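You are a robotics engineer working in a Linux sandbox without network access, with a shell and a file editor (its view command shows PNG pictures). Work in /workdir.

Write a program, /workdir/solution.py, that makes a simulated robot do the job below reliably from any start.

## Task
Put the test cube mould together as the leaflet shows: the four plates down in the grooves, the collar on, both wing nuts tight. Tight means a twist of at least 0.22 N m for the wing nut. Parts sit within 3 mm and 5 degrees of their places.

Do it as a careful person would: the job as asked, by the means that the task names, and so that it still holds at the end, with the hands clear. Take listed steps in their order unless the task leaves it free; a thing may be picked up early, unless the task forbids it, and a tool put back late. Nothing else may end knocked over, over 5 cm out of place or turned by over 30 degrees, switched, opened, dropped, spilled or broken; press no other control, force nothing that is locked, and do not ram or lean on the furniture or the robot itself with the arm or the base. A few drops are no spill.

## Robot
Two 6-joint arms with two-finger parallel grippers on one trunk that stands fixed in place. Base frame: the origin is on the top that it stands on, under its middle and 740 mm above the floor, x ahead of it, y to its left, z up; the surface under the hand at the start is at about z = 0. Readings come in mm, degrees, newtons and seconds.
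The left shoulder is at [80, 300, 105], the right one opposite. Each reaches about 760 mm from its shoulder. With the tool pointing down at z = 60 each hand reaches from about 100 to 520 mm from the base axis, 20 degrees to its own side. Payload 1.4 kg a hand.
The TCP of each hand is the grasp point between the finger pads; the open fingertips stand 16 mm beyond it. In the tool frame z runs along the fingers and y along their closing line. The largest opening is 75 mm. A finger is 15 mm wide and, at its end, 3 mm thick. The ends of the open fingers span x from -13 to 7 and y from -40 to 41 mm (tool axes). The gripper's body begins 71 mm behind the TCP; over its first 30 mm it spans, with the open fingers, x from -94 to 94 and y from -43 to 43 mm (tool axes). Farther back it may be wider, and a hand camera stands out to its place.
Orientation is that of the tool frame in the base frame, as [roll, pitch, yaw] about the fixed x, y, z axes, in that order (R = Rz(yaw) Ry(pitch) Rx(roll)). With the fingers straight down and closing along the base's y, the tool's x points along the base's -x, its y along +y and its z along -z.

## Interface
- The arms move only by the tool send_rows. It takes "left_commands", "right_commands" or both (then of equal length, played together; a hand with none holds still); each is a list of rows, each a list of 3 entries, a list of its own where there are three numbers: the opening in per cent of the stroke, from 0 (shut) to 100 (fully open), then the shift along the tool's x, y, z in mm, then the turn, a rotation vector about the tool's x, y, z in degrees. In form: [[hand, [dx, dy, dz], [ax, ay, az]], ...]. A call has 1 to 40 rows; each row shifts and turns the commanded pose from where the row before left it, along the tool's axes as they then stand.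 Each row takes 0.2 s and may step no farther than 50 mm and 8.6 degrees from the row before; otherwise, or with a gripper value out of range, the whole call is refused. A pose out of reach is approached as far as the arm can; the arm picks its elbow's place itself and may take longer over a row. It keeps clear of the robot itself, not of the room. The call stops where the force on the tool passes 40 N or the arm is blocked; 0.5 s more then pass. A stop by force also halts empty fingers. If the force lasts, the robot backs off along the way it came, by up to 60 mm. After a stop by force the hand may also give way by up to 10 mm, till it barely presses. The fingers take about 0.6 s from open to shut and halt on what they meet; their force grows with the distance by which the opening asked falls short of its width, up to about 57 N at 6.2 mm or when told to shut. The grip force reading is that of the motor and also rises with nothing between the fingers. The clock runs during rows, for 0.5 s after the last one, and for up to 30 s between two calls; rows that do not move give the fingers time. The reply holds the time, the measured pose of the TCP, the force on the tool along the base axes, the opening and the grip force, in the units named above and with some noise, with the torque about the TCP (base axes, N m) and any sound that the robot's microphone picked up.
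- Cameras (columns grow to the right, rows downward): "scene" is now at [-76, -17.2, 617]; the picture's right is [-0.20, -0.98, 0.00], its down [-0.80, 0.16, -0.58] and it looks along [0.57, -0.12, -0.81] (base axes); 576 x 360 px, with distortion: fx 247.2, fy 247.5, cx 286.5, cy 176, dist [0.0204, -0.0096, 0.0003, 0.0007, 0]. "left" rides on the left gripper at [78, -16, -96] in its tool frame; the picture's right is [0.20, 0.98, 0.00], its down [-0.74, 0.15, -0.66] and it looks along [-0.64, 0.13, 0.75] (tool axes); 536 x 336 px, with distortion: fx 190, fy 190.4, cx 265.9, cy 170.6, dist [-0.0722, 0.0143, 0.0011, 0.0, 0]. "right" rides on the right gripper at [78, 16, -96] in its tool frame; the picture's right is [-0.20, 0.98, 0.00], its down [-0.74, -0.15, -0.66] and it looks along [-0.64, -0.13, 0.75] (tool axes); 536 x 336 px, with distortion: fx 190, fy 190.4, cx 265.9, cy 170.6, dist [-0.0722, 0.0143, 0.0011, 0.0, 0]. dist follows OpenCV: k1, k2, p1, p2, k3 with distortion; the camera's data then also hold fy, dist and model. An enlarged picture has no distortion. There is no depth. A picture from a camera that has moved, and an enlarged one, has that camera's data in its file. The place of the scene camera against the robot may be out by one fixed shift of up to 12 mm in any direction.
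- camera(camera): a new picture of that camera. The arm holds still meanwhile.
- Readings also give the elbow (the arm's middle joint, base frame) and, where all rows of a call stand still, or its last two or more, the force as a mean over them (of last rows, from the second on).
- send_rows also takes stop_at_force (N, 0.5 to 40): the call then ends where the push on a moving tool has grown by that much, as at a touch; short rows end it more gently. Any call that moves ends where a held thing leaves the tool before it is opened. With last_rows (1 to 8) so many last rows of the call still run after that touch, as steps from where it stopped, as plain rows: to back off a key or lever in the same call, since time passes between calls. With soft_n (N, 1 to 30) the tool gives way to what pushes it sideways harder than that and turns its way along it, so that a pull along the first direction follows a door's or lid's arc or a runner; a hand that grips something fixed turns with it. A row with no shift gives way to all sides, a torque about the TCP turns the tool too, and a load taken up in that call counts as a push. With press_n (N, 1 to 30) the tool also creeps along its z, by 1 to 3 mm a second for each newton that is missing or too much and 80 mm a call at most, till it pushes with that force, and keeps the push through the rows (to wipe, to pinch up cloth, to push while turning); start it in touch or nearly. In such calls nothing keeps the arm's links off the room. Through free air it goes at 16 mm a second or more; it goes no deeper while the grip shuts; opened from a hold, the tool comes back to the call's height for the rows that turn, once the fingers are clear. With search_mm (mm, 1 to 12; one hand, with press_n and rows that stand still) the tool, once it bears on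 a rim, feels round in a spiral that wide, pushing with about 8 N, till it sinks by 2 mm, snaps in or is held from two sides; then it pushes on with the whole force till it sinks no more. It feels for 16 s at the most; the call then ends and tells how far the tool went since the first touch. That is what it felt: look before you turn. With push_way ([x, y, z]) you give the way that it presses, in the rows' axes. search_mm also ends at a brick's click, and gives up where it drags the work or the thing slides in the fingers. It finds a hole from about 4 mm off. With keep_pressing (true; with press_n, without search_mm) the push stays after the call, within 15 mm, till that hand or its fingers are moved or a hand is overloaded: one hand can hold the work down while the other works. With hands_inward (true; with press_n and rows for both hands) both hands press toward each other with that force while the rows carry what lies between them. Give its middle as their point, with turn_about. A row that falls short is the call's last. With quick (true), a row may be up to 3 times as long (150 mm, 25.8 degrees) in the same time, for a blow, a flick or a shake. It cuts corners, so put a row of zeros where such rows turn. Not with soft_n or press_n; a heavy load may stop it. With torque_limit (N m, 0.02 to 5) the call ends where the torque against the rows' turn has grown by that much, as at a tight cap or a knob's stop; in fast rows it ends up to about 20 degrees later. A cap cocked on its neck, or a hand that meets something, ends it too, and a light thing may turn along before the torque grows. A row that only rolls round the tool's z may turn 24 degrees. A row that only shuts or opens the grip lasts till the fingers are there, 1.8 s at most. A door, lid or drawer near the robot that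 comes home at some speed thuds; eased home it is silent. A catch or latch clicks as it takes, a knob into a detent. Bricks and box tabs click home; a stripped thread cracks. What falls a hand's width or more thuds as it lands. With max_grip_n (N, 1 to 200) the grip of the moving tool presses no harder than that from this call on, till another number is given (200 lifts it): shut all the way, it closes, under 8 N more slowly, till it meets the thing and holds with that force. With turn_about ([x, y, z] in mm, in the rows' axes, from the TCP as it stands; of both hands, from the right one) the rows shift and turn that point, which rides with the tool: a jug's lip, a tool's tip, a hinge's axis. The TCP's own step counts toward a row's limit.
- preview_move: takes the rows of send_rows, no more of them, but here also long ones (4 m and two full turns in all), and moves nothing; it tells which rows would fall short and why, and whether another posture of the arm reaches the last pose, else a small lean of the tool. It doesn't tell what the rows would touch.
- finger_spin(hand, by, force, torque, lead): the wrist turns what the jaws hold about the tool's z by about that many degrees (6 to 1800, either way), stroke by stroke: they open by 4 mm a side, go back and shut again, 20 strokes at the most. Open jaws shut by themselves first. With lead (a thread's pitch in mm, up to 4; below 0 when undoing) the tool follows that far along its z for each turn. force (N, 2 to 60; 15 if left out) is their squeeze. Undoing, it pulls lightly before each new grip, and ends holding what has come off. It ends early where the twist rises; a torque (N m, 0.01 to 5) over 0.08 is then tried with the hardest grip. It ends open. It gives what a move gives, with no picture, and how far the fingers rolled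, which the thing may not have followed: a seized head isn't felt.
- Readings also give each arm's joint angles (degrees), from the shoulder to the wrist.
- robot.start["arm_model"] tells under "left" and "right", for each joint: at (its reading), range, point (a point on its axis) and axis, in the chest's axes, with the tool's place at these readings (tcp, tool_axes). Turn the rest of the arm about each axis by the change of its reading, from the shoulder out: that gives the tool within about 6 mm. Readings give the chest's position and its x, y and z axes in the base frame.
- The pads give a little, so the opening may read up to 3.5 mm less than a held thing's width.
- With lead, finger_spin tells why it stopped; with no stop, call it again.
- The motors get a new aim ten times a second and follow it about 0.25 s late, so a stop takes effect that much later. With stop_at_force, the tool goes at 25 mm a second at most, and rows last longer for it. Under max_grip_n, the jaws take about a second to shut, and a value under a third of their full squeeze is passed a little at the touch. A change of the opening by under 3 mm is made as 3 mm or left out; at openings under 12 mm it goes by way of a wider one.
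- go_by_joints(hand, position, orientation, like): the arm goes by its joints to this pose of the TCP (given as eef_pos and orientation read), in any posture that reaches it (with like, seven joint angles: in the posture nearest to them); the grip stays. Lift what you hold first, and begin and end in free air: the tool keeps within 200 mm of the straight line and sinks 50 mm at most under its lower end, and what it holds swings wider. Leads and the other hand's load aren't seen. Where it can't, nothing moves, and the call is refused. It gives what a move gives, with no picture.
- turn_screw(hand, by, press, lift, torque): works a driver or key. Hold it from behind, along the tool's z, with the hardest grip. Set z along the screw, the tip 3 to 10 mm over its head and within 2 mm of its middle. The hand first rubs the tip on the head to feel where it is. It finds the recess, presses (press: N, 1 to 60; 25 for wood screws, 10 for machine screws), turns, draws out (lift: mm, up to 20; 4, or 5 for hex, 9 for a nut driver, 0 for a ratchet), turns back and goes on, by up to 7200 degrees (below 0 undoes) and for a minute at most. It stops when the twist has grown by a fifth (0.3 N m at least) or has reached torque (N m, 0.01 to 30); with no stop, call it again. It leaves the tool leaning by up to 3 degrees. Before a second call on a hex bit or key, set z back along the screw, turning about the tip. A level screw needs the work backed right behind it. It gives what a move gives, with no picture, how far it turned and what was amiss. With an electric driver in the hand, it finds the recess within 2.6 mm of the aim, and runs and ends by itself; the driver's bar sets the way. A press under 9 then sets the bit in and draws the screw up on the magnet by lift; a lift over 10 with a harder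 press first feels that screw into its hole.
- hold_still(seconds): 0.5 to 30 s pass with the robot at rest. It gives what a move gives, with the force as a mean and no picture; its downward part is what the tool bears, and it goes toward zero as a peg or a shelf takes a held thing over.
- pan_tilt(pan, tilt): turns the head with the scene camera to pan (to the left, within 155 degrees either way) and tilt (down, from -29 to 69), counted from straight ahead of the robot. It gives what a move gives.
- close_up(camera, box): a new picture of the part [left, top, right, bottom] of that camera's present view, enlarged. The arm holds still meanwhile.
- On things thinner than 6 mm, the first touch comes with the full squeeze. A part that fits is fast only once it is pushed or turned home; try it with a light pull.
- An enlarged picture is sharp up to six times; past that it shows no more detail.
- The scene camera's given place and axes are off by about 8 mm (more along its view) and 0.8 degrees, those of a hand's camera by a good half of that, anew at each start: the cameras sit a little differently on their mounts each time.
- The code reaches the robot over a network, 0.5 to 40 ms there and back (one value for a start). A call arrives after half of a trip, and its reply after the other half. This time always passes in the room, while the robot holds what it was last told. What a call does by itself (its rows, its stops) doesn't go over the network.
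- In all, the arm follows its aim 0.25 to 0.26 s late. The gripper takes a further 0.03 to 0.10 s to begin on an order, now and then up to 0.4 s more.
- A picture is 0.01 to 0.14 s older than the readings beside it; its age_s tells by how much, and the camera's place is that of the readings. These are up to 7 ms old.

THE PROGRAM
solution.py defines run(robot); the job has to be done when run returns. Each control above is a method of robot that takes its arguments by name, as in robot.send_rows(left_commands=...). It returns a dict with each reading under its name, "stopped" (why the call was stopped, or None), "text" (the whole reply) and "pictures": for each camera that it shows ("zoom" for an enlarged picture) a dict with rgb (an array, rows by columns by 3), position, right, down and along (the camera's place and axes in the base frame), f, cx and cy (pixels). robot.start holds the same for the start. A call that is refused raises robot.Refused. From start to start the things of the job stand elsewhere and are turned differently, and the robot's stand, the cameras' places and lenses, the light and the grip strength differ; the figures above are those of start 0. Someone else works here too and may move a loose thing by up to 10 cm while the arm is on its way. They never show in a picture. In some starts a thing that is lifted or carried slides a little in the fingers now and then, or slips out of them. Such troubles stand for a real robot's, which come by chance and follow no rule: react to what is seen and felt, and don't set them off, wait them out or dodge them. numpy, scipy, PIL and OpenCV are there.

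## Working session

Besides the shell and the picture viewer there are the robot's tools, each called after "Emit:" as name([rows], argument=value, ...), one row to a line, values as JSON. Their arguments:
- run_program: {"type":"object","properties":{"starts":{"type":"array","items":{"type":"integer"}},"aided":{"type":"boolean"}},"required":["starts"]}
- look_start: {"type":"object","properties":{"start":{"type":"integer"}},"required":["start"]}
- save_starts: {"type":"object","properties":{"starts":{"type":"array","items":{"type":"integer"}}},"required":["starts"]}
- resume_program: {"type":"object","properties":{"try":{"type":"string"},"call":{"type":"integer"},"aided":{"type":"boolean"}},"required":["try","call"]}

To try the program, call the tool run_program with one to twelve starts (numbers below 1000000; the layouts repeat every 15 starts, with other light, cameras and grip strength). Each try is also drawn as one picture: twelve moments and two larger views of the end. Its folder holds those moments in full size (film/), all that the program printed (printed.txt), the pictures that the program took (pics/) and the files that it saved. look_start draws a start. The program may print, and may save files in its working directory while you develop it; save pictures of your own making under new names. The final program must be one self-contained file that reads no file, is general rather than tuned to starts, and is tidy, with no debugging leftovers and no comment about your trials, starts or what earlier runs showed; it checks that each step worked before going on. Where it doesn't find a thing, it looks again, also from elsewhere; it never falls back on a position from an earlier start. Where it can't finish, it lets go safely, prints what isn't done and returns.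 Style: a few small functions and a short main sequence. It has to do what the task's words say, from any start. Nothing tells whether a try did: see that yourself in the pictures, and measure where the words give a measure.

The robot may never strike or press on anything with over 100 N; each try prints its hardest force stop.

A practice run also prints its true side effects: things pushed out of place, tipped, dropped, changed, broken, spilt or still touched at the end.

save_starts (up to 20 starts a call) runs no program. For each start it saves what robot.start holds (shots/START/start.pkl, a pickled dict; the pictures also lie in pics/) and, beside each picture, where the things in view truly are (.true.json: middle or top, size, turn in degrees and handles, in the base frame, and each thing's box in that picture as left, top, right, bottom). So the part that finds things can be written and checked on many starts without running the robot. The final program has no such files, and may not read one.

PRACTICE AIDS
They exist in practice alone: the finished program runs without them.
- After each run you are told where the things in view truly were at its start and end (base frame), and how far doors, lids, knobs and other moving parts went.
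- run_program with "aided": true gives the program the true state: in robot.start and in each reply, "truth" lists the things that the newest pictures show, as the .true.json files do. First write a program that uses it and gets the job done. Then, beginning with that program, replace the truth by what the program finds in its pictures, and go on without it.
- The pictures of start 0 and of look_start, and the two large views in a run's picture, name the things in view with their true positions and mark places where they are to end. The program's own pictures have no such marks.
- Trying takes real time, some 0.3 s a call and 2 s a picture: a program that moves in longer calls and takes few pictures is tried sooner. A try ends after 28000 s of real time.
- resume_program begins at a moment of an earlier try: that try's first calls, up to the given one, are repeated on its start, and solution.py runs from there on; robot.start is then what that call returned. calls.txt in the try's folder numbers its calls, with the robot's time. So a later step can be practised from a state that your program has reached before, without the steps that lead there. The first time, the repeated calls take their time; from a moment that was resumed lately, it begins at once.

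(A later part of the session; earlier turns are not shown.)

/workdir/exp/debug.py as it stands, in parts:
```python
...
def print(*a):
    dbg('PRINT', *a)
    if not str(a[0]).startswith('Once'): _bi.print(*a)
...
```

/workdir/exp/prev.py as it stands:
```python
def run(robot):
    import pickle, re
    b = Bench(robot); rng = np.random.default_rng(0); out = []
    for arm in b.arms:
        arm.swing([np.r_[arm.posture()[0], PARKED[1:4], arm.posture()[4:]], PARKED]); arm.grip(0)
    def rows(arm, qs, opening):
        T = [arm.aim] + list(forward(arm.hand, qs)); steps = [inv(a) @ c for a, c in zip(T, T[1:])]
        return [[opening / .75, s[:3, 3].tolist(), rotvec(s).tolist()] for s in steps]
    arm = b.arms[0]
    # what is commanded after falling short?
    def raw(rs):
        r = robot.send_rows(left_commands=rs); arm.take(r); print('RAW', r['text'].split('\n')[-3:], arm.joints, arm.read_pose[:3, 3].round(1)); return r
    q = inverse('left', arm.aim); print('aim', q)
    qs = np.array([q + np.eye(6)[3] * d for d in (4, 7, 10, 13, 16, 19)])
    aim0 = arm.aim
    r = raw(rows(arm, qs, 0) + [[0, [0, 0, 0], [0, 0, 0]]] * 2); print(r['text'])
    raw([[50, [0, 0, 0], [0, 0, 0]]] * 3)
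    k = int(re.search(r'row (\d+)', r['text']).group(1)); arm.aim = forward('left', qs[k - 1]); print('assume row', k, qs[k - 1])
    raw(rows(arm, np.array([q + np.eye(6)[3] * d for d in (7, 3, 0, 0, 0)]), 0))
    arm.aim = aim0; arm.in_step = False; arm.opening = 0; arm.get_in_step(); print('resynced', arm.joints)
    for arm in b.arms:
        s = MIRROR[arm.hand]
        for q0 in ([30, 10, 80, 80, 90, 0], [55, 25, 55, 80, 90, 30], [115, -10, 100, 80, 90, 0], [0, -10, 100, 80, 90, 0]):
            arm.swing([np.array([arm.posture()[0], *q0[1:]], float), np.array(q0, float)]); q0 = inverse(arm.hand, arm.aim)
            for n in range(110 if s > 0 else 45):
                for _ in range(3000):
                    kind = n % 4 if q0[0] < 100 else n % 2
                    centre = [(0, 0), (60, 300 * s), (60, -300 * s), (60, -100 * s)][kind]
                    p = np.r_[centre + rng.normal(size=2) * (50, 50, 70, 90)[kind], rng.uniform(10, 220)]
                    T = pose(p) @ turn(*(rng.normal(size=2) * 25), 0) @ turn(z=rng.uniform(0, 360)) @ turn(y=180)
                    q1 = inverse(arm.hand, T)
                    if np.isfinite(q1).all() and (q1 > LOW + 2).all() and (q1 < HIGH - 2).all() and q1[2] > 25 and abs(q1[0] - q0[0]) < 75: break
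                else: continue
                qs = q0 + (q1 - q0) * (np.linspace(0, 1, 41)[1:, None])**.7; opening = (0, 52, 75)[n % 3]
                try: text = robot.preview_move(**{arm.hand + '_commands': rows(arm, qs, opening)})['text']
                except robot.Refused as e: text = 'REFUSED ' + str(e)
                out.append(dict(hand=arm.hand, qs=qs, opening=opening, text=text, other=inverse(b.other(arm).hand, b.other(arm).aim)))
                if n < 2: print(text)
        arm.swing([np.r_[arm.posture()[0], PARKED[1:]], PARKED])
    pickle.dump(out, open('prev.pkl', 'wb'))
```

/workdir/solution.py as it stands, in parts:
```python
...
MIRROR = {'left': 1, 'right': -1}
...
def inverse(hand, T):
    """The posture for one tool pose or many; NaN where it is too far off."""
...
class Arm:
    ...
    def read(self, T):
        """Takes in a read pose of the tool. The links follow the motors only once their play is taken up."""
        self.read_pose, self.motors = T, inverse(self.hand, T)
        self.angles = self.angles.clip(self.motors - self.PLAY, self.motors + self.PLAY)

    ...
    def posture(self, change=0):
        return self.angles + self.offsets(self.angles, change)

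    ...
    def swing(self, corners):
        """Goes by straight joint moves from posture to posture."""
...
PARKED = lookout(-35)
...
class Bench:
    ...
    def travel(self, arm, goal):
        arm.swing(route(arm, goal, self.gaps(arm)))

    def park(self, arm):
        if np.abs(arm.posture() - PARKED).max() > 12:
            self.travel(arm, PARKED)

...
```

Emit:
run_program(starts=[0])

```text
start 0: the program crashed; ended at 59 s after 236 calls; force stops 0; side effects: none; picture: runs/029_start0/film.png
truly, at the start (base frame, mm): mould base middle [312.0, 25.0, 44.0], turned 99.0 degrees; grooved side middle [115.0, 43.0, 25.0], turned -85.0 degrees; grooved side middle [363.0, 349.0, 25.0], turned 5.0 degrees; cross plate middle [235.0, -224.0, 29.0], turned -90.0 degrees; cross plate middle [235.0, -268.0, 29.0], turned -90.0 degrees; cross plate middle [235.0, -312.0, 29.0], turned -90.0 degrees; cross plate middle [235.0, -356.0, 29.0], turned -90.0 degrees; filling collar middle [456.0, -260.0, 10.0], turned 87.0 degrees; wing nut middle [122.0, 212.0, 8.0], turned -79.0 degrees; wing nut middle [501.0, 101.0, 8.0], turned -107.0 degrees; leaflet middle [673.0, 77.0, 133.0], turned -87.0 degrees
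truly, at the end (base frame, mm): mould base middle [312.0, 25.0, 44.0], turned 99.0 degrees; grooved side middle [115.0, 43.0, 25.0], turned -85.0 degrees; grooved side middle [363.0, 349.0, 25.0], turned 5.0 degrees; cross plate middle [235.0, -224.0, 29.0], turned -90.0 degrees; cross plate middle [235.0, -268.0, 29.0], turned -90.0 degrees; cross plate middle [235.0, -312.0, 29.0], turned -90.0 degrees; cross plate middle [235.0, -356.0, 29.0], turned -90.0 degrees; filling collar middle [456.0, -260.0, 10.0], turned 87.0 degrees; wing nut middle [501.0, 101.0, 8.0], turned -107.0 degrees
0.0, -10.0]
chest position: [0.0, 0.1, 105.1]
chest axes: [[1.0, 0.0, 0.0], [0.0, 1.0, 0.0], [0.0, 0.0, 1.0]]
head pan, tilt: [-11.5, 54.5]
RAW ['chest position: [0.0, 0.1, 105.1]', 'chest axes: [[1.0, 0.0, 0.0], [0.0, 1.0, 0.0], [0.0, 0.0, 1.0]]', 'head pan, tilt: [-11.5, 54.5]'] [-34.9, -15.8, 0.0, 86.1, 87.3, 57.1, 103.8] [329.4 334.  326.6]
assume row 3 [-35.21 -15.27  85.08  90.37  56.48 103.57]
RAW ['chest position: [0.0, 0.1, 105.1]', 'chest axes: [[1.0, 0.0, 0.0], [0.0, 1.0, 0.0], [0.0, 0.0, 1.0]]', 'head pan, tilt: [-11.5, 54.5]'] [-34.9, -15.5, 0.0, 85.6, 78.6, 56.9, 104.0] [351.5 349.1 342.5]
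resynced [-35.2, -15.6, 0.0, 85.6, 79.2, 56.9, 103.9]
left hand would fall short: row 25, 26, 27, 28, 29, 30, 31, 32, 33, 34, 35, 36, 37, 38, 39, 40 (row 25: the arm would meet the robot's body; short by 4.0 mm and 0.0 degrees; no clear posture reaches the last pose from here)
left hand would fall short: row 37, 38, 39, 40 (row 37: the arm would meet the robot's body; short by 6.0 mm and 1.0 degrees; no clear posture reaches the last pose from here)
left hand would fall short: row 14, 15, 16, 17, 18, 19, 20, 21, 22, 23, 24, 25, 26, 27, 28, 29, 30, 31, 32, 33, 34, 35, 36, 37, 38, 39, 40 (row 14: the arm would meet the robot's body; short by 10.0 mm and 1.0 degrees; no clear posture reaches the last pose from here; it does with the tool turned by [-25.0, -17.0, 0.0] degrees about the base axes)
left hand would fall short: row 29, 30, 31, 32, 33, 34, 35, 36, 37, 38, 39, 40 (row 29: the arm would meet the robot's body; short by 10.0 mm and 2.0 degrees; no clear posture reaches the last pose from here)
Traceback (most recent call last):
  File "solution.py", line 2092, in run
    arm.swing([np.array([arm.posture()[0], *q0[1:]], float), np.array(q0, float)]); q0 = inverse(arm.hand, arm.aim)
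    ~~~~~~~~~^^^^^^^^^^^^^^^^^^^^^^^^^^^^^^^^^^^^^^^^^^^^^^^^^^^^^^^^^^^^^^^^^^^^^
  File "solution.py", line 972, in swing
    if not self.follow(postures):
           ~~~~~~~~~~~^^^^^^^^^^
  File "solution.py", line 954, in follow
    return self.send(aims, **options)
           ~~~~~~~~~^^^^^^^^^^^^^^^^^
  File "solution.py", line 933, in send
    raise Trouble(f'the {self.hand} arm fell short of its aim')
<run_path>.Trouble: the left arm fell short of its aim
```

```bash
cd /workdir && head -30 runs/029_start0/printed.txt | cut -c1-250
```

```text
aim [-35.21 -15.27  85.08  80.37  56.48 103.57]
RAW ['chest position: [0.0, 0.1, 105.1]', 'chest axes: [[1.0, 0.0, 0.0], [0.0, 1.0, 0.0], [0.0, 0.0, 1.0]]', 'head pan, tilt: [-11.5, 54.5]'] [-34.9, -15.6, 0.0, 85.8, 87.2, 57.1, 103.3] [330.3 334.6 327. ]
time: 25.5
left_eef_pos: [330.3, 334.6, 327.0]
left_orientation: [-161.5, -35.2, -54.5]
left_ft_force: [1.2, 1.5, 2.0]
left_ft_torque: [0.14, -0.04, 0.0]
left_grip_width: 0.0
left_gripper_force: 39.4
left_joint angles: [-34.9, -15.6, 0.0, 85.8, 87.2, 57.1, 103.3]
left_elbow: [17.9, 270.9, 359.1]
left hand out of reach, approached as far as the arm can: row 3 (row 3: joint 4 at its end (1 is at the shoulder); short by 6.0 mm and 2.0 degrees)
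right_eef_pos: [350.1, -349.7, 342.7]
right_orientation: [151.4, -35.1, 60.1]
right_ft_force: [-0.7, 2.2, -2.9]
right_ft_torque: [-0.09, -0.02, -0.03]
right_grip_width: 0.0
right_gripper_force: 43.4
right_joint angles: [-35.2, -15.3, 0.0, 85.2, 79.3, 56.9, 103.3]
right_elbow: [18.9, -271.0, 359.9]
left joints allow a turn about the tool's z of: [20.0, -10.0]
chest position: [0.0, 0.1, 105.1]
chest axes: [[1.0, 0.0, 0.0], [0.0, 1.0, 0.0], [0.0, 0.0, 1.0]]
head pan, tilt: [-11.5, 54.5]
RAW ['chest position: [0.0, 0.1, 105.1]', 'chest axes: [[1.0, 0.0, 0.0], [0.0, 1.0, 0.0], [0.0, 0.0, 1.0]]', 'head pan, tilt: [-11.5, 54.5]'] [-34.9, -15.8, 0.0, 86.1, 87.3, 57.1, 103.8] [329.4 334.  326.6]
assume row 3 [-35.21 -15.27  85.08  90.37  56.48 103.57]
RAW ['chest position: [0.0, 0.1, 105.1]', 'chest axes: [[1.0, 0.0, 0.0], [0.0, 1.0, 0.0], [0.0, 0.0, 1.0]]', 'head pan, tilt: [-11.5, 54.5]'] [-34.9, -15.5, 0.0, 85.6, 78.6, 56.9, 104.0] [351.5 349.1 342.5]
resynced [-35.2, -15.6, 0.0, 85.6, 79.2, 56.9, 103.9]
left hand would fall short: row 25, 26, 27, 28, 29, 30, 31, 32, 33, 34, 35, 36, 37, 38, 39, 40 (row 25: the arm would meet the robot's body; short by 4.0 mm and 0.0 degrees; no clear posture reaches the last pose from here)
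left hand would fall short: row 37, 38, 39, 40 (row 37: the arm would meet the robot's body; short by 6.0 mm and 1.0 degrees; no clear posture reaches the last pose from here)
```

```bash
cd /workdir && python3 - <<'E'
s=open('exp/prev.py').read()
a=s.index("    arm = b.arms[0]\n"); c=s.index("    for arm in b.arms:\n        s = MIRROR")
s=s[:a]+s[c:]
s=s.replace("arm.swing([np.array([arm.posture()[0], *q0[1:]], float), np.array(q0, float)]); q0 = inverse(arm.hand, arm.aim)","""try: b.travel(arm, np.array(q0, float))
            except Trouble as t: print(t); continue
            q0 = inverse(arm.hand, arm.aim)""")
s=s.replace("arm.swing([np.r_[arm.posture()[0], PARKED[1:]], PARKED])\n    pickle.dump(out, open('prev.pkl', 'wb'))","pickle.dump(out, open('prev.pkl', 'wb'))\n        try: b.park(arm)\n        except Trouble: return")
s=s.replace("if n < 2: print(text)","").replace("[115, -10, 100, 80, 90, 0], [0, -10, 100, 80, 90, 0]","[0, -10, 100, 80, 90, 0], [60, -35, 115, 80, 90, 60], [130, -20, 105, 80, 90, 0]").replace("110 if s > 0 else 45","130 if s > 0 else 60")
open('exp/prev.py','w').write(s)
E
cat src/p[1-9]_*.py exp/prev.py > solution.py; tail -32 solution.py
```

```text
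def run(robot):
    import pickle, re
    b = Bench(robot); rng = np.random.default_rng(0); out = []
    for arm in b.arms:
        arm.swing([np.r_[arm.posture()[0], PARKED[1:4], arm.posture()[4:]], PARKED]); arm.grip(0)
    def rows(arm, qs, opening):
        T = [arm.aim] + list(forward(arm.hand, qs)); steps = [inv(a) @ c for a, c in zip(T, T[1:])]
        return [[opening / .75, s[:3, 3].tolist(), rotvec(s).tolist()] for s in steps]
    for arm in b.arms:
        s = MIRROR[arm.hand]
        for q0 in ([30, 10, 80, 80, 90, 0], [55, 25, 55, 80, 90, 30], [0, -10, 100, 80, 90, 0], [60, -35, 115, 80, 90, 60], [130, -20, 105, 80, 90, 0]):
            try: b.travel(arm, np.array(q0, float))
            except Trouble as t: print(t); continue
            q0 = inverse(arm.hand, arm.aim)
            for n in range(130 if s > 0 else 60):
                for _ in range(3000):
                    kind = n % 4 if q0[0] < 100 else n % 2
                    centre = [(0, 0), (60, 300 * s), (60, -300 * s), (60, -100 * s)][kind]
                    p = np.r_[centre + rng.normal(size=2) * (50, 50, 70, 90)[kind], rng.uniform(10, 220)]
                    T = pose(p) @ turn(*(rng.normal(size=2) * 25), 0) @ turn(z=rng.uniform(0, 360)) @ turn(y=180)
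                    q1 = inverse(arm.hand, T)
                    if np.isfinite(q1).all() and (q1 > LOW + 2).all() and (q1 < HIGH - 2).all() and q1[2] > 25 and abs(q1[0] - q0[0]) < 75: break
                else: continue
                qs = q0 + (q1 - q0) * (np.linspace(0, 1, 41)[1:, None])**.7; opening = (0, 52, 75)[n % 3]
                try: text = robot.preview_move(**{arm.hand + '_commands': rows(arm, qs, opening)})['text']
                except robot.Refused as e: text = 'REFUSED ' + str(e)
                out.append(dict(hand=arm.hand, qs=qs, opening=opening, text=text, other=inverse(b.other(arm).hand, b.other(arm).aim)))
                
        pickle.dump(out, open('prev.pkl', 'wb'))
        try: b.park(arm)
        except Trouble: return
```

Emit:
run_program(starts=[0])

```text
start 0: the program ran to its end; ended at 154 s after 974 calls; force stops 0; side effects: none; picture: runs/030_start0/film.png
truly, at the start (base frame, mm): mould base middle [312.0, 25.0, 44.0], turned 99.0 degrees; grooved side middle [115.0, 43.0, 25.0], turned -85.0 degrees; grooved side middle [363.0, 349.0, 25.0], turned 5.0 degrees; cross plate middle [235.0, -224.0, 29.0], turned -90.0 degrees; cross plate middle [235.0, -268.0, 29.0], turned -90.0 degrees; cross plate middle [235.0, -312.0, 29.0], turned -90.0 degrees; cross plate middle [235.0, -356.0, 29.0], turned -90.0 degrees; filling collar middle [456.0, -260.0, 10.0], turned 87.0 degrees; wing nut middle [122.0, 212.0, 8.0], turned -79.0 degrees; wing nut middle [501.0, 101.0, 8.0], turned -107.0 degrees; leaflet middle [673.0, 77.0, 133.0], turned -87.0 degrees
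truly, at the end (base frame, mm): mould base middle [312.0, 25.0, 44.0], turned 99.0 degrees; grooved side middle [115.0, 43.0, 25.0], turned -85.0 degrees; grooved side middle [363.0, 349.0, 25.0], turned 5.0 degrees; cross plate middle [235.0, -224.0, 29.0], turned -90.0 degrees; cross plate middle [235.0, -268.0, 29.0], turned -90.0 degrees; cross plate middle [235.0, -312.0, 29.0], turned -90.0 degrees; cross plate middle [235.0, -356.0, 29.0], turned -90.0 degrees; filling collar middle [456.0, -260.0, 10.0], turned 87.0 degrees; wing nut middle [122.0, 212.0, 8.0], turned -79.0 degrees; wing nut middle [501.0, 101.0, 8.0], turned -107.0 degrees
```

```bash
cd /workdir && wc -l src/* && cat build.sh && ls exp runs | head -120
```

```text
    45 src/kin0.py
   156 src/p1_geometry.py
   159 src/p2_shapes.py
   360 src/p3_vision.py
   168 src/p4_things.py
   199 src/p5_arm.py
   133 src/p6_space.py
   311 src/p7_bench.py
   475 src/p8_handling.py
   106 src/p9_task.py
   155 src/shape0.py
  2267 total
#!/bin/bash
# build.sh            -> final solution; build.sh dbg [extra files appended after the debug layer]
cd /workdir
if [ "$1" = dbg ]; then shift; cat src/p[1-9]_*.py exp/debug.py "$@" > solution.py; else cat src/p[1-9]_*.py > solution.py; fi
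python3 -c "import ast;ast.parse(open('/workdir/solution.py').read())" && wc -l solution.py
exp:
b1.py
b2.py
b3.py
b4.py
c1.py
d1.py
debug.py
e1.py
e2.py
e3.py
ekf1.py
f1.py
f2.py
f3.py
f4.py
f5.py
f6.py
feas.py
feas2.py
feas3.py
h1.py
h2.py
l1.py
layouts.py
lin1.py
load.py
m1.py
m2.py
models0.py
n1.py
n2.py
n3.py
pb1.py
pert.py
pert2.py
pert3.py
play1.py
prev.py
r1.py
res.py
st1.py
sub.py
util.py
v1.py
vr.py
xb1.py
xn1.py
xp1.py
xp2.py
xp3.py

runs:
002_start0
003_start8
005_start0
006_start0
007_start1
007_start10
007_start11
007_start12
007_start13
007_start14
007_start2
007_start3
007_start5
007_start6
007_start8
007_start9
008_start0
009_start0
010_start0
011_start0
012_start0
012_start4
013_start2
013_start4
014_start1
014_start2
014_start3
014_start4
015_start1
015_start4
016_start4
017_start4
018_start4
019_start4
020_start4
021_start4
022_start4
023_start4
024_start4
025_start0
025_start1
025_start11
025_start13
025_start14
025_start2
025_start3
025_start5
025_start6
025_start7
025_start8
025_start9
026_start5
027_start11
028_start30
028_start31
028_start32
028_start33
028_start34
028_start36
028_start37
028_start38
028_start39
028_start40
028_start42
028_start44
029_start0
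030_start0
```

```bash
cd /workdir && cat src/p1_geometry* src/p2_shapes*
```

```text
"""Puts the test cube mould together: sides, cross plates, collar, wing nuts.

The hand cameras find every part by fitting its known shape to the edges in close-ups. Each
sighting also refines the arms' calibration. Lengths are in mm, angles in degrees, and poses
are 4 x 4 matrices in the base frame unless their name says otherwise.
"""
from functools import cached_property, lru_cache
from itertools import product

import cv2
import numpy as np
from scipy.optimize import linear_sum_assignment
from scipy.sparse.csgraph import dijkstra
from scipy.spatial import Delaunay
from scipy.spatial.distance import cdist
from scipy.spatial.transform import Rotation


class Trouble(Exception):
    """A step did not work out."""


# ---------------------------------------------------------------- geometry

def pose(position=(0, 0, 0), rotation=np.eye(3)):
    T = np.eye(4)
    T[:3, :3], T[:3, 3] = rotation, position
    return T


def shift(x=0, y=0, z=0):
    return pose((x, y, z))


def turn(x=0, y=0, z=0):
    """The pose turned by a rotation vector."""
    return pose(rotation=cv2.Rodrigues(np.radians([x, y, z], dtype=float))[0])


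def rotvec(T):
    return np.degrees(Rotation.from_matrix(T[:3, :3]).as_rotvec())


def apply(T, points):
    return np.asarray(points, float) @ np.swapaxes(T[..., :3, :3], -1, -2) + (T[..., None, :3, 3] if T.ndim > 2 else T[:3, 3])


def nudge(T, step, about):
    """T shifted by step[:3] and turned by step[3:] about a point."""
    return pose(about + step[:3]) @ turn(*step[3:]) @ pose(-about) @ T


def difference(A, B, about):
    """The step with which nudge takes B to A."""
    D = A @ inv(B)
    return np.r_[apply(D, about) - about, rotvec(D)]


def aligned(T, way, goal, about):
    """T turned about a point by the least turn that takes one direction to another."""
    across = np.cross(way, goal)
    return nudge(T, np.r_[0, 0, 0, unit(across) * np.degrees(np.arctan2(norm(across), np.dot(way, goal)))], about)


def levelled(T, about):
    """T turned about a point so that its steepest axis stands exactly upright."""
    axis = T[:3, np.abs(T[2, :3]).argmax()]
    return aligned(T, axis, (0, 0, np.sign(axis[2])), about)


def drawn_back(T, by):
    """One tool pose or many, moved upward by so much, but not along the line on which the fingers close."""
    closing, T = T[..., :3, 1], T.copy()
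    T[..., :3, 3] += np.asarray(by)[..., None] * unit((0, 0, 1) - closing * closing[..., 2:])
    return T


def poses(positions, rotations):
    T = np.tile(np.eye(4), (len(rotations), 1, 1))
    T[:, :3, :3], T[:, :3, 3] = rotations.as_matrix(), positions
    return T


def facing_anywhere(chance, count):
    return Rotation.from_euler('z', chance.uniform(0, 2 * np.pi, (count, 1)))


def spread_of(sigmas, T=np.eye(4)):
    """The covariance of a step whose six parts have these uncertainties along the axes of T."""
    axes = np.kron(np.eye(2), T[:3, :3])
    return axes @ np.diag(np.square(sigmas)) @ axes.T


def spread_along(way):
    """The covariance of a shift that is uncertain by this vector alone."""
    return np.pad(np.outer(way, way), (0, 3))


def unit(v):
    return v / (norm(v, axis=-1, keepdims=True) + 1e-12)


inv, norm = np.linalg.inv, np.linalg.norm


# ---------------------------------------------------------------- kinematics

MIRROR = {'left': 1, 'right': -1}
LOW = np.array([-148., -88, 2, -88, 2, -118])
HIGH = np.array([173., 118, 175, 88, 178, 118])
JOINT_AXIS = (2, 1, 1, 1, 0, 2)
JOINT_ZERO = np.array([0, 0, 90, 90, 90, 0])
JOINT_PLACE = ((0, 0, 0), (20, 0, 0), (0, 0, 264), (245, 0, 60), (0, 0, -73.9), (0, 0, 0))
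TOOL = shift(-44, 0, -166.35) @ turn(y=180)


def joint_signs(hand):
    s = MIRROR[hand]
    return np.array([-s, 1, 1, 1, s, s])


def links(hand, q, height=0):
    """The frames of the six links and of the tool, for one posture or many."""
    angles = np.radians((q - JOINT_ZERO) * joint_signs(hand))
    frames = [shift(60, 300 * MIRROR[hand], 105 + height)]
    for j, axis in enumerate(JOINT_AXIS):
        T = np.tile(pose(JOINT_PLACE[j]), q.shape[:-1] + (1, 1))
        a, b = (axis + 1) % 3, (axis + 2) % 3
        T[..., a, a] = T[..., b, b] = np.cos(angles[..., j])
        T[..., b, a], T[..., a, b] = np.sin(angles[..., j]), -np.sin(angles[..., j])
        frames.append(frames[-1] @ T)
    return frames[1:] + [frames[-1] @ TOOL]


def forward(hand, q):
    return links(hand, q)[-1]


def inverse(hand, T):
    """The posture for one tool pose or many; NaN where it is too far off."""
    W = shift(-60, -300 * MIRROR[hand], -105) @ T @ inv(TOOL)
    swing = np.arctan2(W[..., 1, 3], W[..., 0, 3])
    c, s = np.cos(swing)[..., None], np.sin(swing)[..., None]
    ahead, across = c * W[..., 0, :] + s * W[..., 1, :], c * W[..., 1, :] - s * W[..., 0, :]
    pitch = np.arctan2(ahead[..., 2], W[..., 2, 2])
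    r, z = ahead[..., 3] - 20 + 73.9 * np.sin(pitch), W[..., 2, 3] + 73.9 * np.cos(pitch)
    upper, fore = 264, np.hypot(245, 60)
    with np.errstate(invalid='ignore'):
        bend = np.arccos((r**2 + z**2 - upper**2 - fore**2) / (2 * upper * fore))
    shoulder = np.arctan2(r, z) - np.arctan2(fore * np.sin(bend), upper + fore * np.cos(bend))
    elbow = bend - np.arctan2(245, 60)
    roll, spin = -np.arcsin(np.clip(across[..., 2], -1, 1)), np.arctan2(across[..., 0], across[..., 1])
    angles = np.stack([swing, shoulder, elbow, pitch - shoulder - elbow, roll, spin], -1)
    return np.degrees(angles) * joint_signs(hand) + JOINT_ZERO


# ---------------------------------------------------------------- shapes

def arc(x, y, r, start=0, end=345, count=24):
    a = np.radians(np.linspace(start, end, count))
    return np.c_[x + r * np.cos(a), y + r * np.sin(a)]


def level(outline, z):
    return np.c_[outline, np.full(len(outline), float(z))]


def prism(outline, bottom, top, top_outline=None):
    return np.array([level(outline, bottom), level(outline if top_outline is None else top_outline, top)])


def rectangle(x0, x1, y0, y1):
    return np.array([(x0, y0), (x1, y0), (x1, y1), (x0, y1)], float)


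def block(x0, x1, y0, y1, z0, z1):
    return prism(rectangle(x0, x1, y0, y1), z0, z1)


def both(solids, axis=0):
    """The solids and their mirror images."""
    return solids + [s * np.where(np.arange(3) == axis, -1, 1) for s in solids]


class Shape:
    """A union of convex prisms, with points spread along its edges and along the rims of its holes."""

    def __init__(self, solids, rims=(), spacing=2.):
        self.solids, self.rims = list(solids), list(rims)
        planes, edges = [], []
        for lo, hi in solids:
            lo2, hi2, middle = np.roll(lo, -1, 0), np.roll(hi, -1, 0), (lo + hi).mean(0) / 2
            at = np.r_[(lo + lo2 + hi + hi2) / 4, [lo.mean(0), hi.mean(0)]]
            n = unit(np.r_[np.cross(hi2 - lo, hi - lo2), [np.cross(lo, lo2).sum(0), np.cross(hi, hi2).sum(0)]])
            n *= np.sign(((at - middle) * n).sum(1))[:, None]
            planes.append(np.c_[n, -(n * at).sum(1)])
            walls = n[:-2]
            edges += [(lo, lo2, walls, n[-2]), (hi, hi2, walls, n[-1]), (lo, hi, walls, np.roll(walls, 1, 0))]
        for rim in rims:
            up = unit(np.cross(rim, np.roll(rim, -1, 0)).sum(0))
            edges.append((rim, np.roll(rim, -1, 0), up, up))
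        self.first = np.cumsum([0] + [len(p) for p in planes[:-1]])
        self.planes = np.concatenate(planes).astype(np.float32)
        a, b, n1, n2 = np.concatenate([np.broadcast_arrays(*e) for e in edges], 1)
        counts = np.ceil(norm(b - a, axis=1) / spacing).astype(int)
        a, b, n1, n2 = (np.repeat(v, counts, 0) for v in (a, b, n1, n2))
        P = a + (b - a) * np.concatenate([(np.arange(c) + .5) / c for c in counts])[:, None]
        sharp = ((n1 * n2).sum(1) < .75) | (n1 == n2).all(1)
        flush = self.contains(P + .2 * (n1 - n2)) != self.contains(P + .2 * (n2 - n1))
        real = ~(sharp & flush) & ~self.contains(P + .2 * (n1 + n2))
        self.points, self.tangents = P[real], ((b - a) / np.repeat(counts, counts)[:, None])[real]
        self.normals, self.sharp = np.array([n1[real], n2[real]]), sharp[real]
        self.edge = np.repeat(np.arange(len(counts)), counts)[real]
        self.corners = np.concatenate([s.reshape(-1, 3) for s in solids])
        self.middle = (self.corners.min(0) + self.corners.max(0)) / 2

    def sample(self, count):
        return self.points[::len(self.points) // count + 1]

    @cached_property
    def skin(self):
        """Points spread over its faces, and the faces' normals."""
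        points = np.random.default_rng(0).uniform(self.corners.min(0) - 1, self.corners.max(0) + 1, (5000, 3))
        heights = self.heights(points)
        off = np.maximum.reduceat(heights, self.first, 1).min(1)
        k = np.flatnonzero((off > 0) & (off < 1))[:150]
        normals = self.planes[np.argmax(heights[k] == off[k, None], 1), :3]
        return points[k] - normals * off[k, None], normals

    def lowest(self, T):
        return apply(T, self.corners)[..., 2].min(-1)

    def heights(self, points):
        return np.float32(points) @ self.planes[:, :3].T + self.planes[:, 3]

    def contains(self, points):
        return (np.maximum.reduceat(self.heights(points), self.first, 1) < 0).any(1)

    def hides(self, points, eye, margin=-.05):
        """Which of the points the shape, grown by margin, hides from the eye (all in its own frame)."""
        near, far = self.heights(points) - margin, self.heights(eye) - margin
        cross = near / (near - far + 1e-9)
        enter, leave = np.where(near > 0, np.where(far > 0, 2, cross), 0), np.where(far > 0, cross, 1)
        return (np.maximum.reduceat(enter, self.first, 1) < np.minimum.reduceat(leave, self.first, 1)).any(1)

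    def visible(self, eye):
        """The indices of the edge points that show from the eye."""
        a, b = ((eye - self.points) * self.normals).sum(2) > 0
        k = np.flatnonzero((self.sharp & (a | b)) | (a != b))
        return k[~self.hides(self.points[k], eye)]


def joined(placed):
    """One shape out of (shape, pose) pairs."""
    return Shape([apply(T, s) for shape, T in placed for s in shape.solids],
                 [apply(T, r) for shape, T in placed for r in shape.rims])


FLOOR, WALL_TOP, COLLAR_TOP, STUD_TOP, PIN_TOP = 8, 58, 78, 87, 25
STUD_X, PIN_X, PIN_Y, GROOVES = 120, 103, 29.5, (-84, -28, 28, 84)


def base_shape():
    corners = ((1, 1), (-1, 1), (-1, -1), (1, -1))
    outline = np.concatenate([arc(129 * a, 47.2 * b, 8.6, 90 * k, 90 * k + 90, 5) for k, (a, b) in enumerate(corners)])
    pins = both([prism(arc(PIN_X, PIN_Y, 2.9), FLOOR, PIN_TOP - .4, arc(PIN_X, PIN_Y, 1.8))], 1)
    return Shape([prism(outline, 1.8, FLOOR)] + both(pins + [prism(arc(STUD_X, 0, 3.8), FLOOR, STUD_TOP)]))


def side_shape():
    """Stands along x with its grooves toward +y."""
    ends = [-94] + [x + d for x in GROOVES for d in (-3.3, 3.3)] + [94]
    lands = [block(a, b, 1.5, 4.5, .4, 49.8) for a, b in zip(ends[::2], ends[1::2])]
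    eye = prism(np.r_[[(93.7, -9.5)], arc(PIN_X, 0, 9.5, -90, 90, 9), [(93.7, 9.5)]], .4, 8)
    return Shape([block(-94, 94, -4.5, 1.5, .4, 49.8)] + lands + both([eye]),
                 [level(arc(x, 0, 3.55), 8) for x in (-PIN_X, PIN_X)], 1.5)


def collar_shape():
    ear = prism(np.r_[[(94, -20.3)], arc(STUD_X, 0, 12.9, -68, 68, 9), [(94, 20.3)]], 12.8, 19.7)
    return Shape(both([block(-94, 94, 25, 33.8, .8, 19.7)], 1) + both([block(81.3, 94, -25, 25, .8, 19.7), ear]),
                 [level(arc(x, 0, 4.35), 19.7) for x in (-STUD_X, STUD_X)])


def nut_shape():
    """Stands on its hub with the wings along x."""
    wing = [(6.7, 1.7), (14.1, 4.7), (19.5, 13.5), (19.5, 20.6), (16, 23.7), (10.9, 22.6), (6.7, 11.5)]
    return Shape([prism(arc(0, 0, 8), 0, 10.7, arc(0, 0, 7.5))] + both([prism(wing, -1.3, 1.3)[..., [0, 2, 1]]]),
                 [level(arc(0, 0, 5.2), 10.7), level(arc(0, 0, 5.2), 0)[::-1]], .8)


def finger_solids(opening):
    """Both fingers in the tool frame, in three sections from the tips back."""
    cuts = [level(rectangle(back, 7.1, opening / 2 + gap, opening / 2 + gap + thick), z) for z, back, gap, thick in
            ((16, -4.5, -.1, 3), (-10.9, -28.8, .75, 6.9), (-35, -50, 2.3, 15.2), (-66, -94, 3, 33))]
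    return both([np.array(pair) for pair in zip(cuts, cuts[1:])], 1)


@lru_cache(None)
def hand_shape(opening):
    return Shape(finger_solids(opening) + [block(-94, 6, -50, 50, -100, -62)], spacing=99)


PLATE_SHAPE = Shape([block(-27.4, 27.4, -2.9, 2.9, 5, 49.9),
                     prism(rectangle(-26.8, 26.8, -2.3, 2.3), .1, 5, rectangle(-27.4, 27.4, -2.9, 2.9))], spacing=1)
POSTS = Shape(base_shape().solids[1:], spacing=99)
RACK_SLOTS = [shift(x, 0, 4) @ turn(z=90) for x in (-66, -22, 22, 66)]
RACK_BODY = Shape([block(-82, 82, -30, 30, 0, 15), block(-104, 104, -14, 14, 0, 6)], spacing=99)
LEAFLET_SHAPE = Shape([prism([(-96, 0), (-95, 0), (55, 264), (54, 265)], -210, 210)[..., [2, 0, 1]]], spacing=8)
UPPER_ARM = Shape([block(-40, 40, -45, 45, -60, 290)], spacing=99)
FOREARM = Shape([block(-30, 290, -45, 45, -30, 100)], spacing=99)
TRUNK = Shape([prism(arc(0, 0, 55), 0, 70), prism(arc(0, 0, 28), 60, 640, arc(-130, 0, 28))]
              + both([block(20, 100, 195, 405, 0, 5), prism(arc(60, 300, 48), 0, 140)], 1), spacing=99)
```

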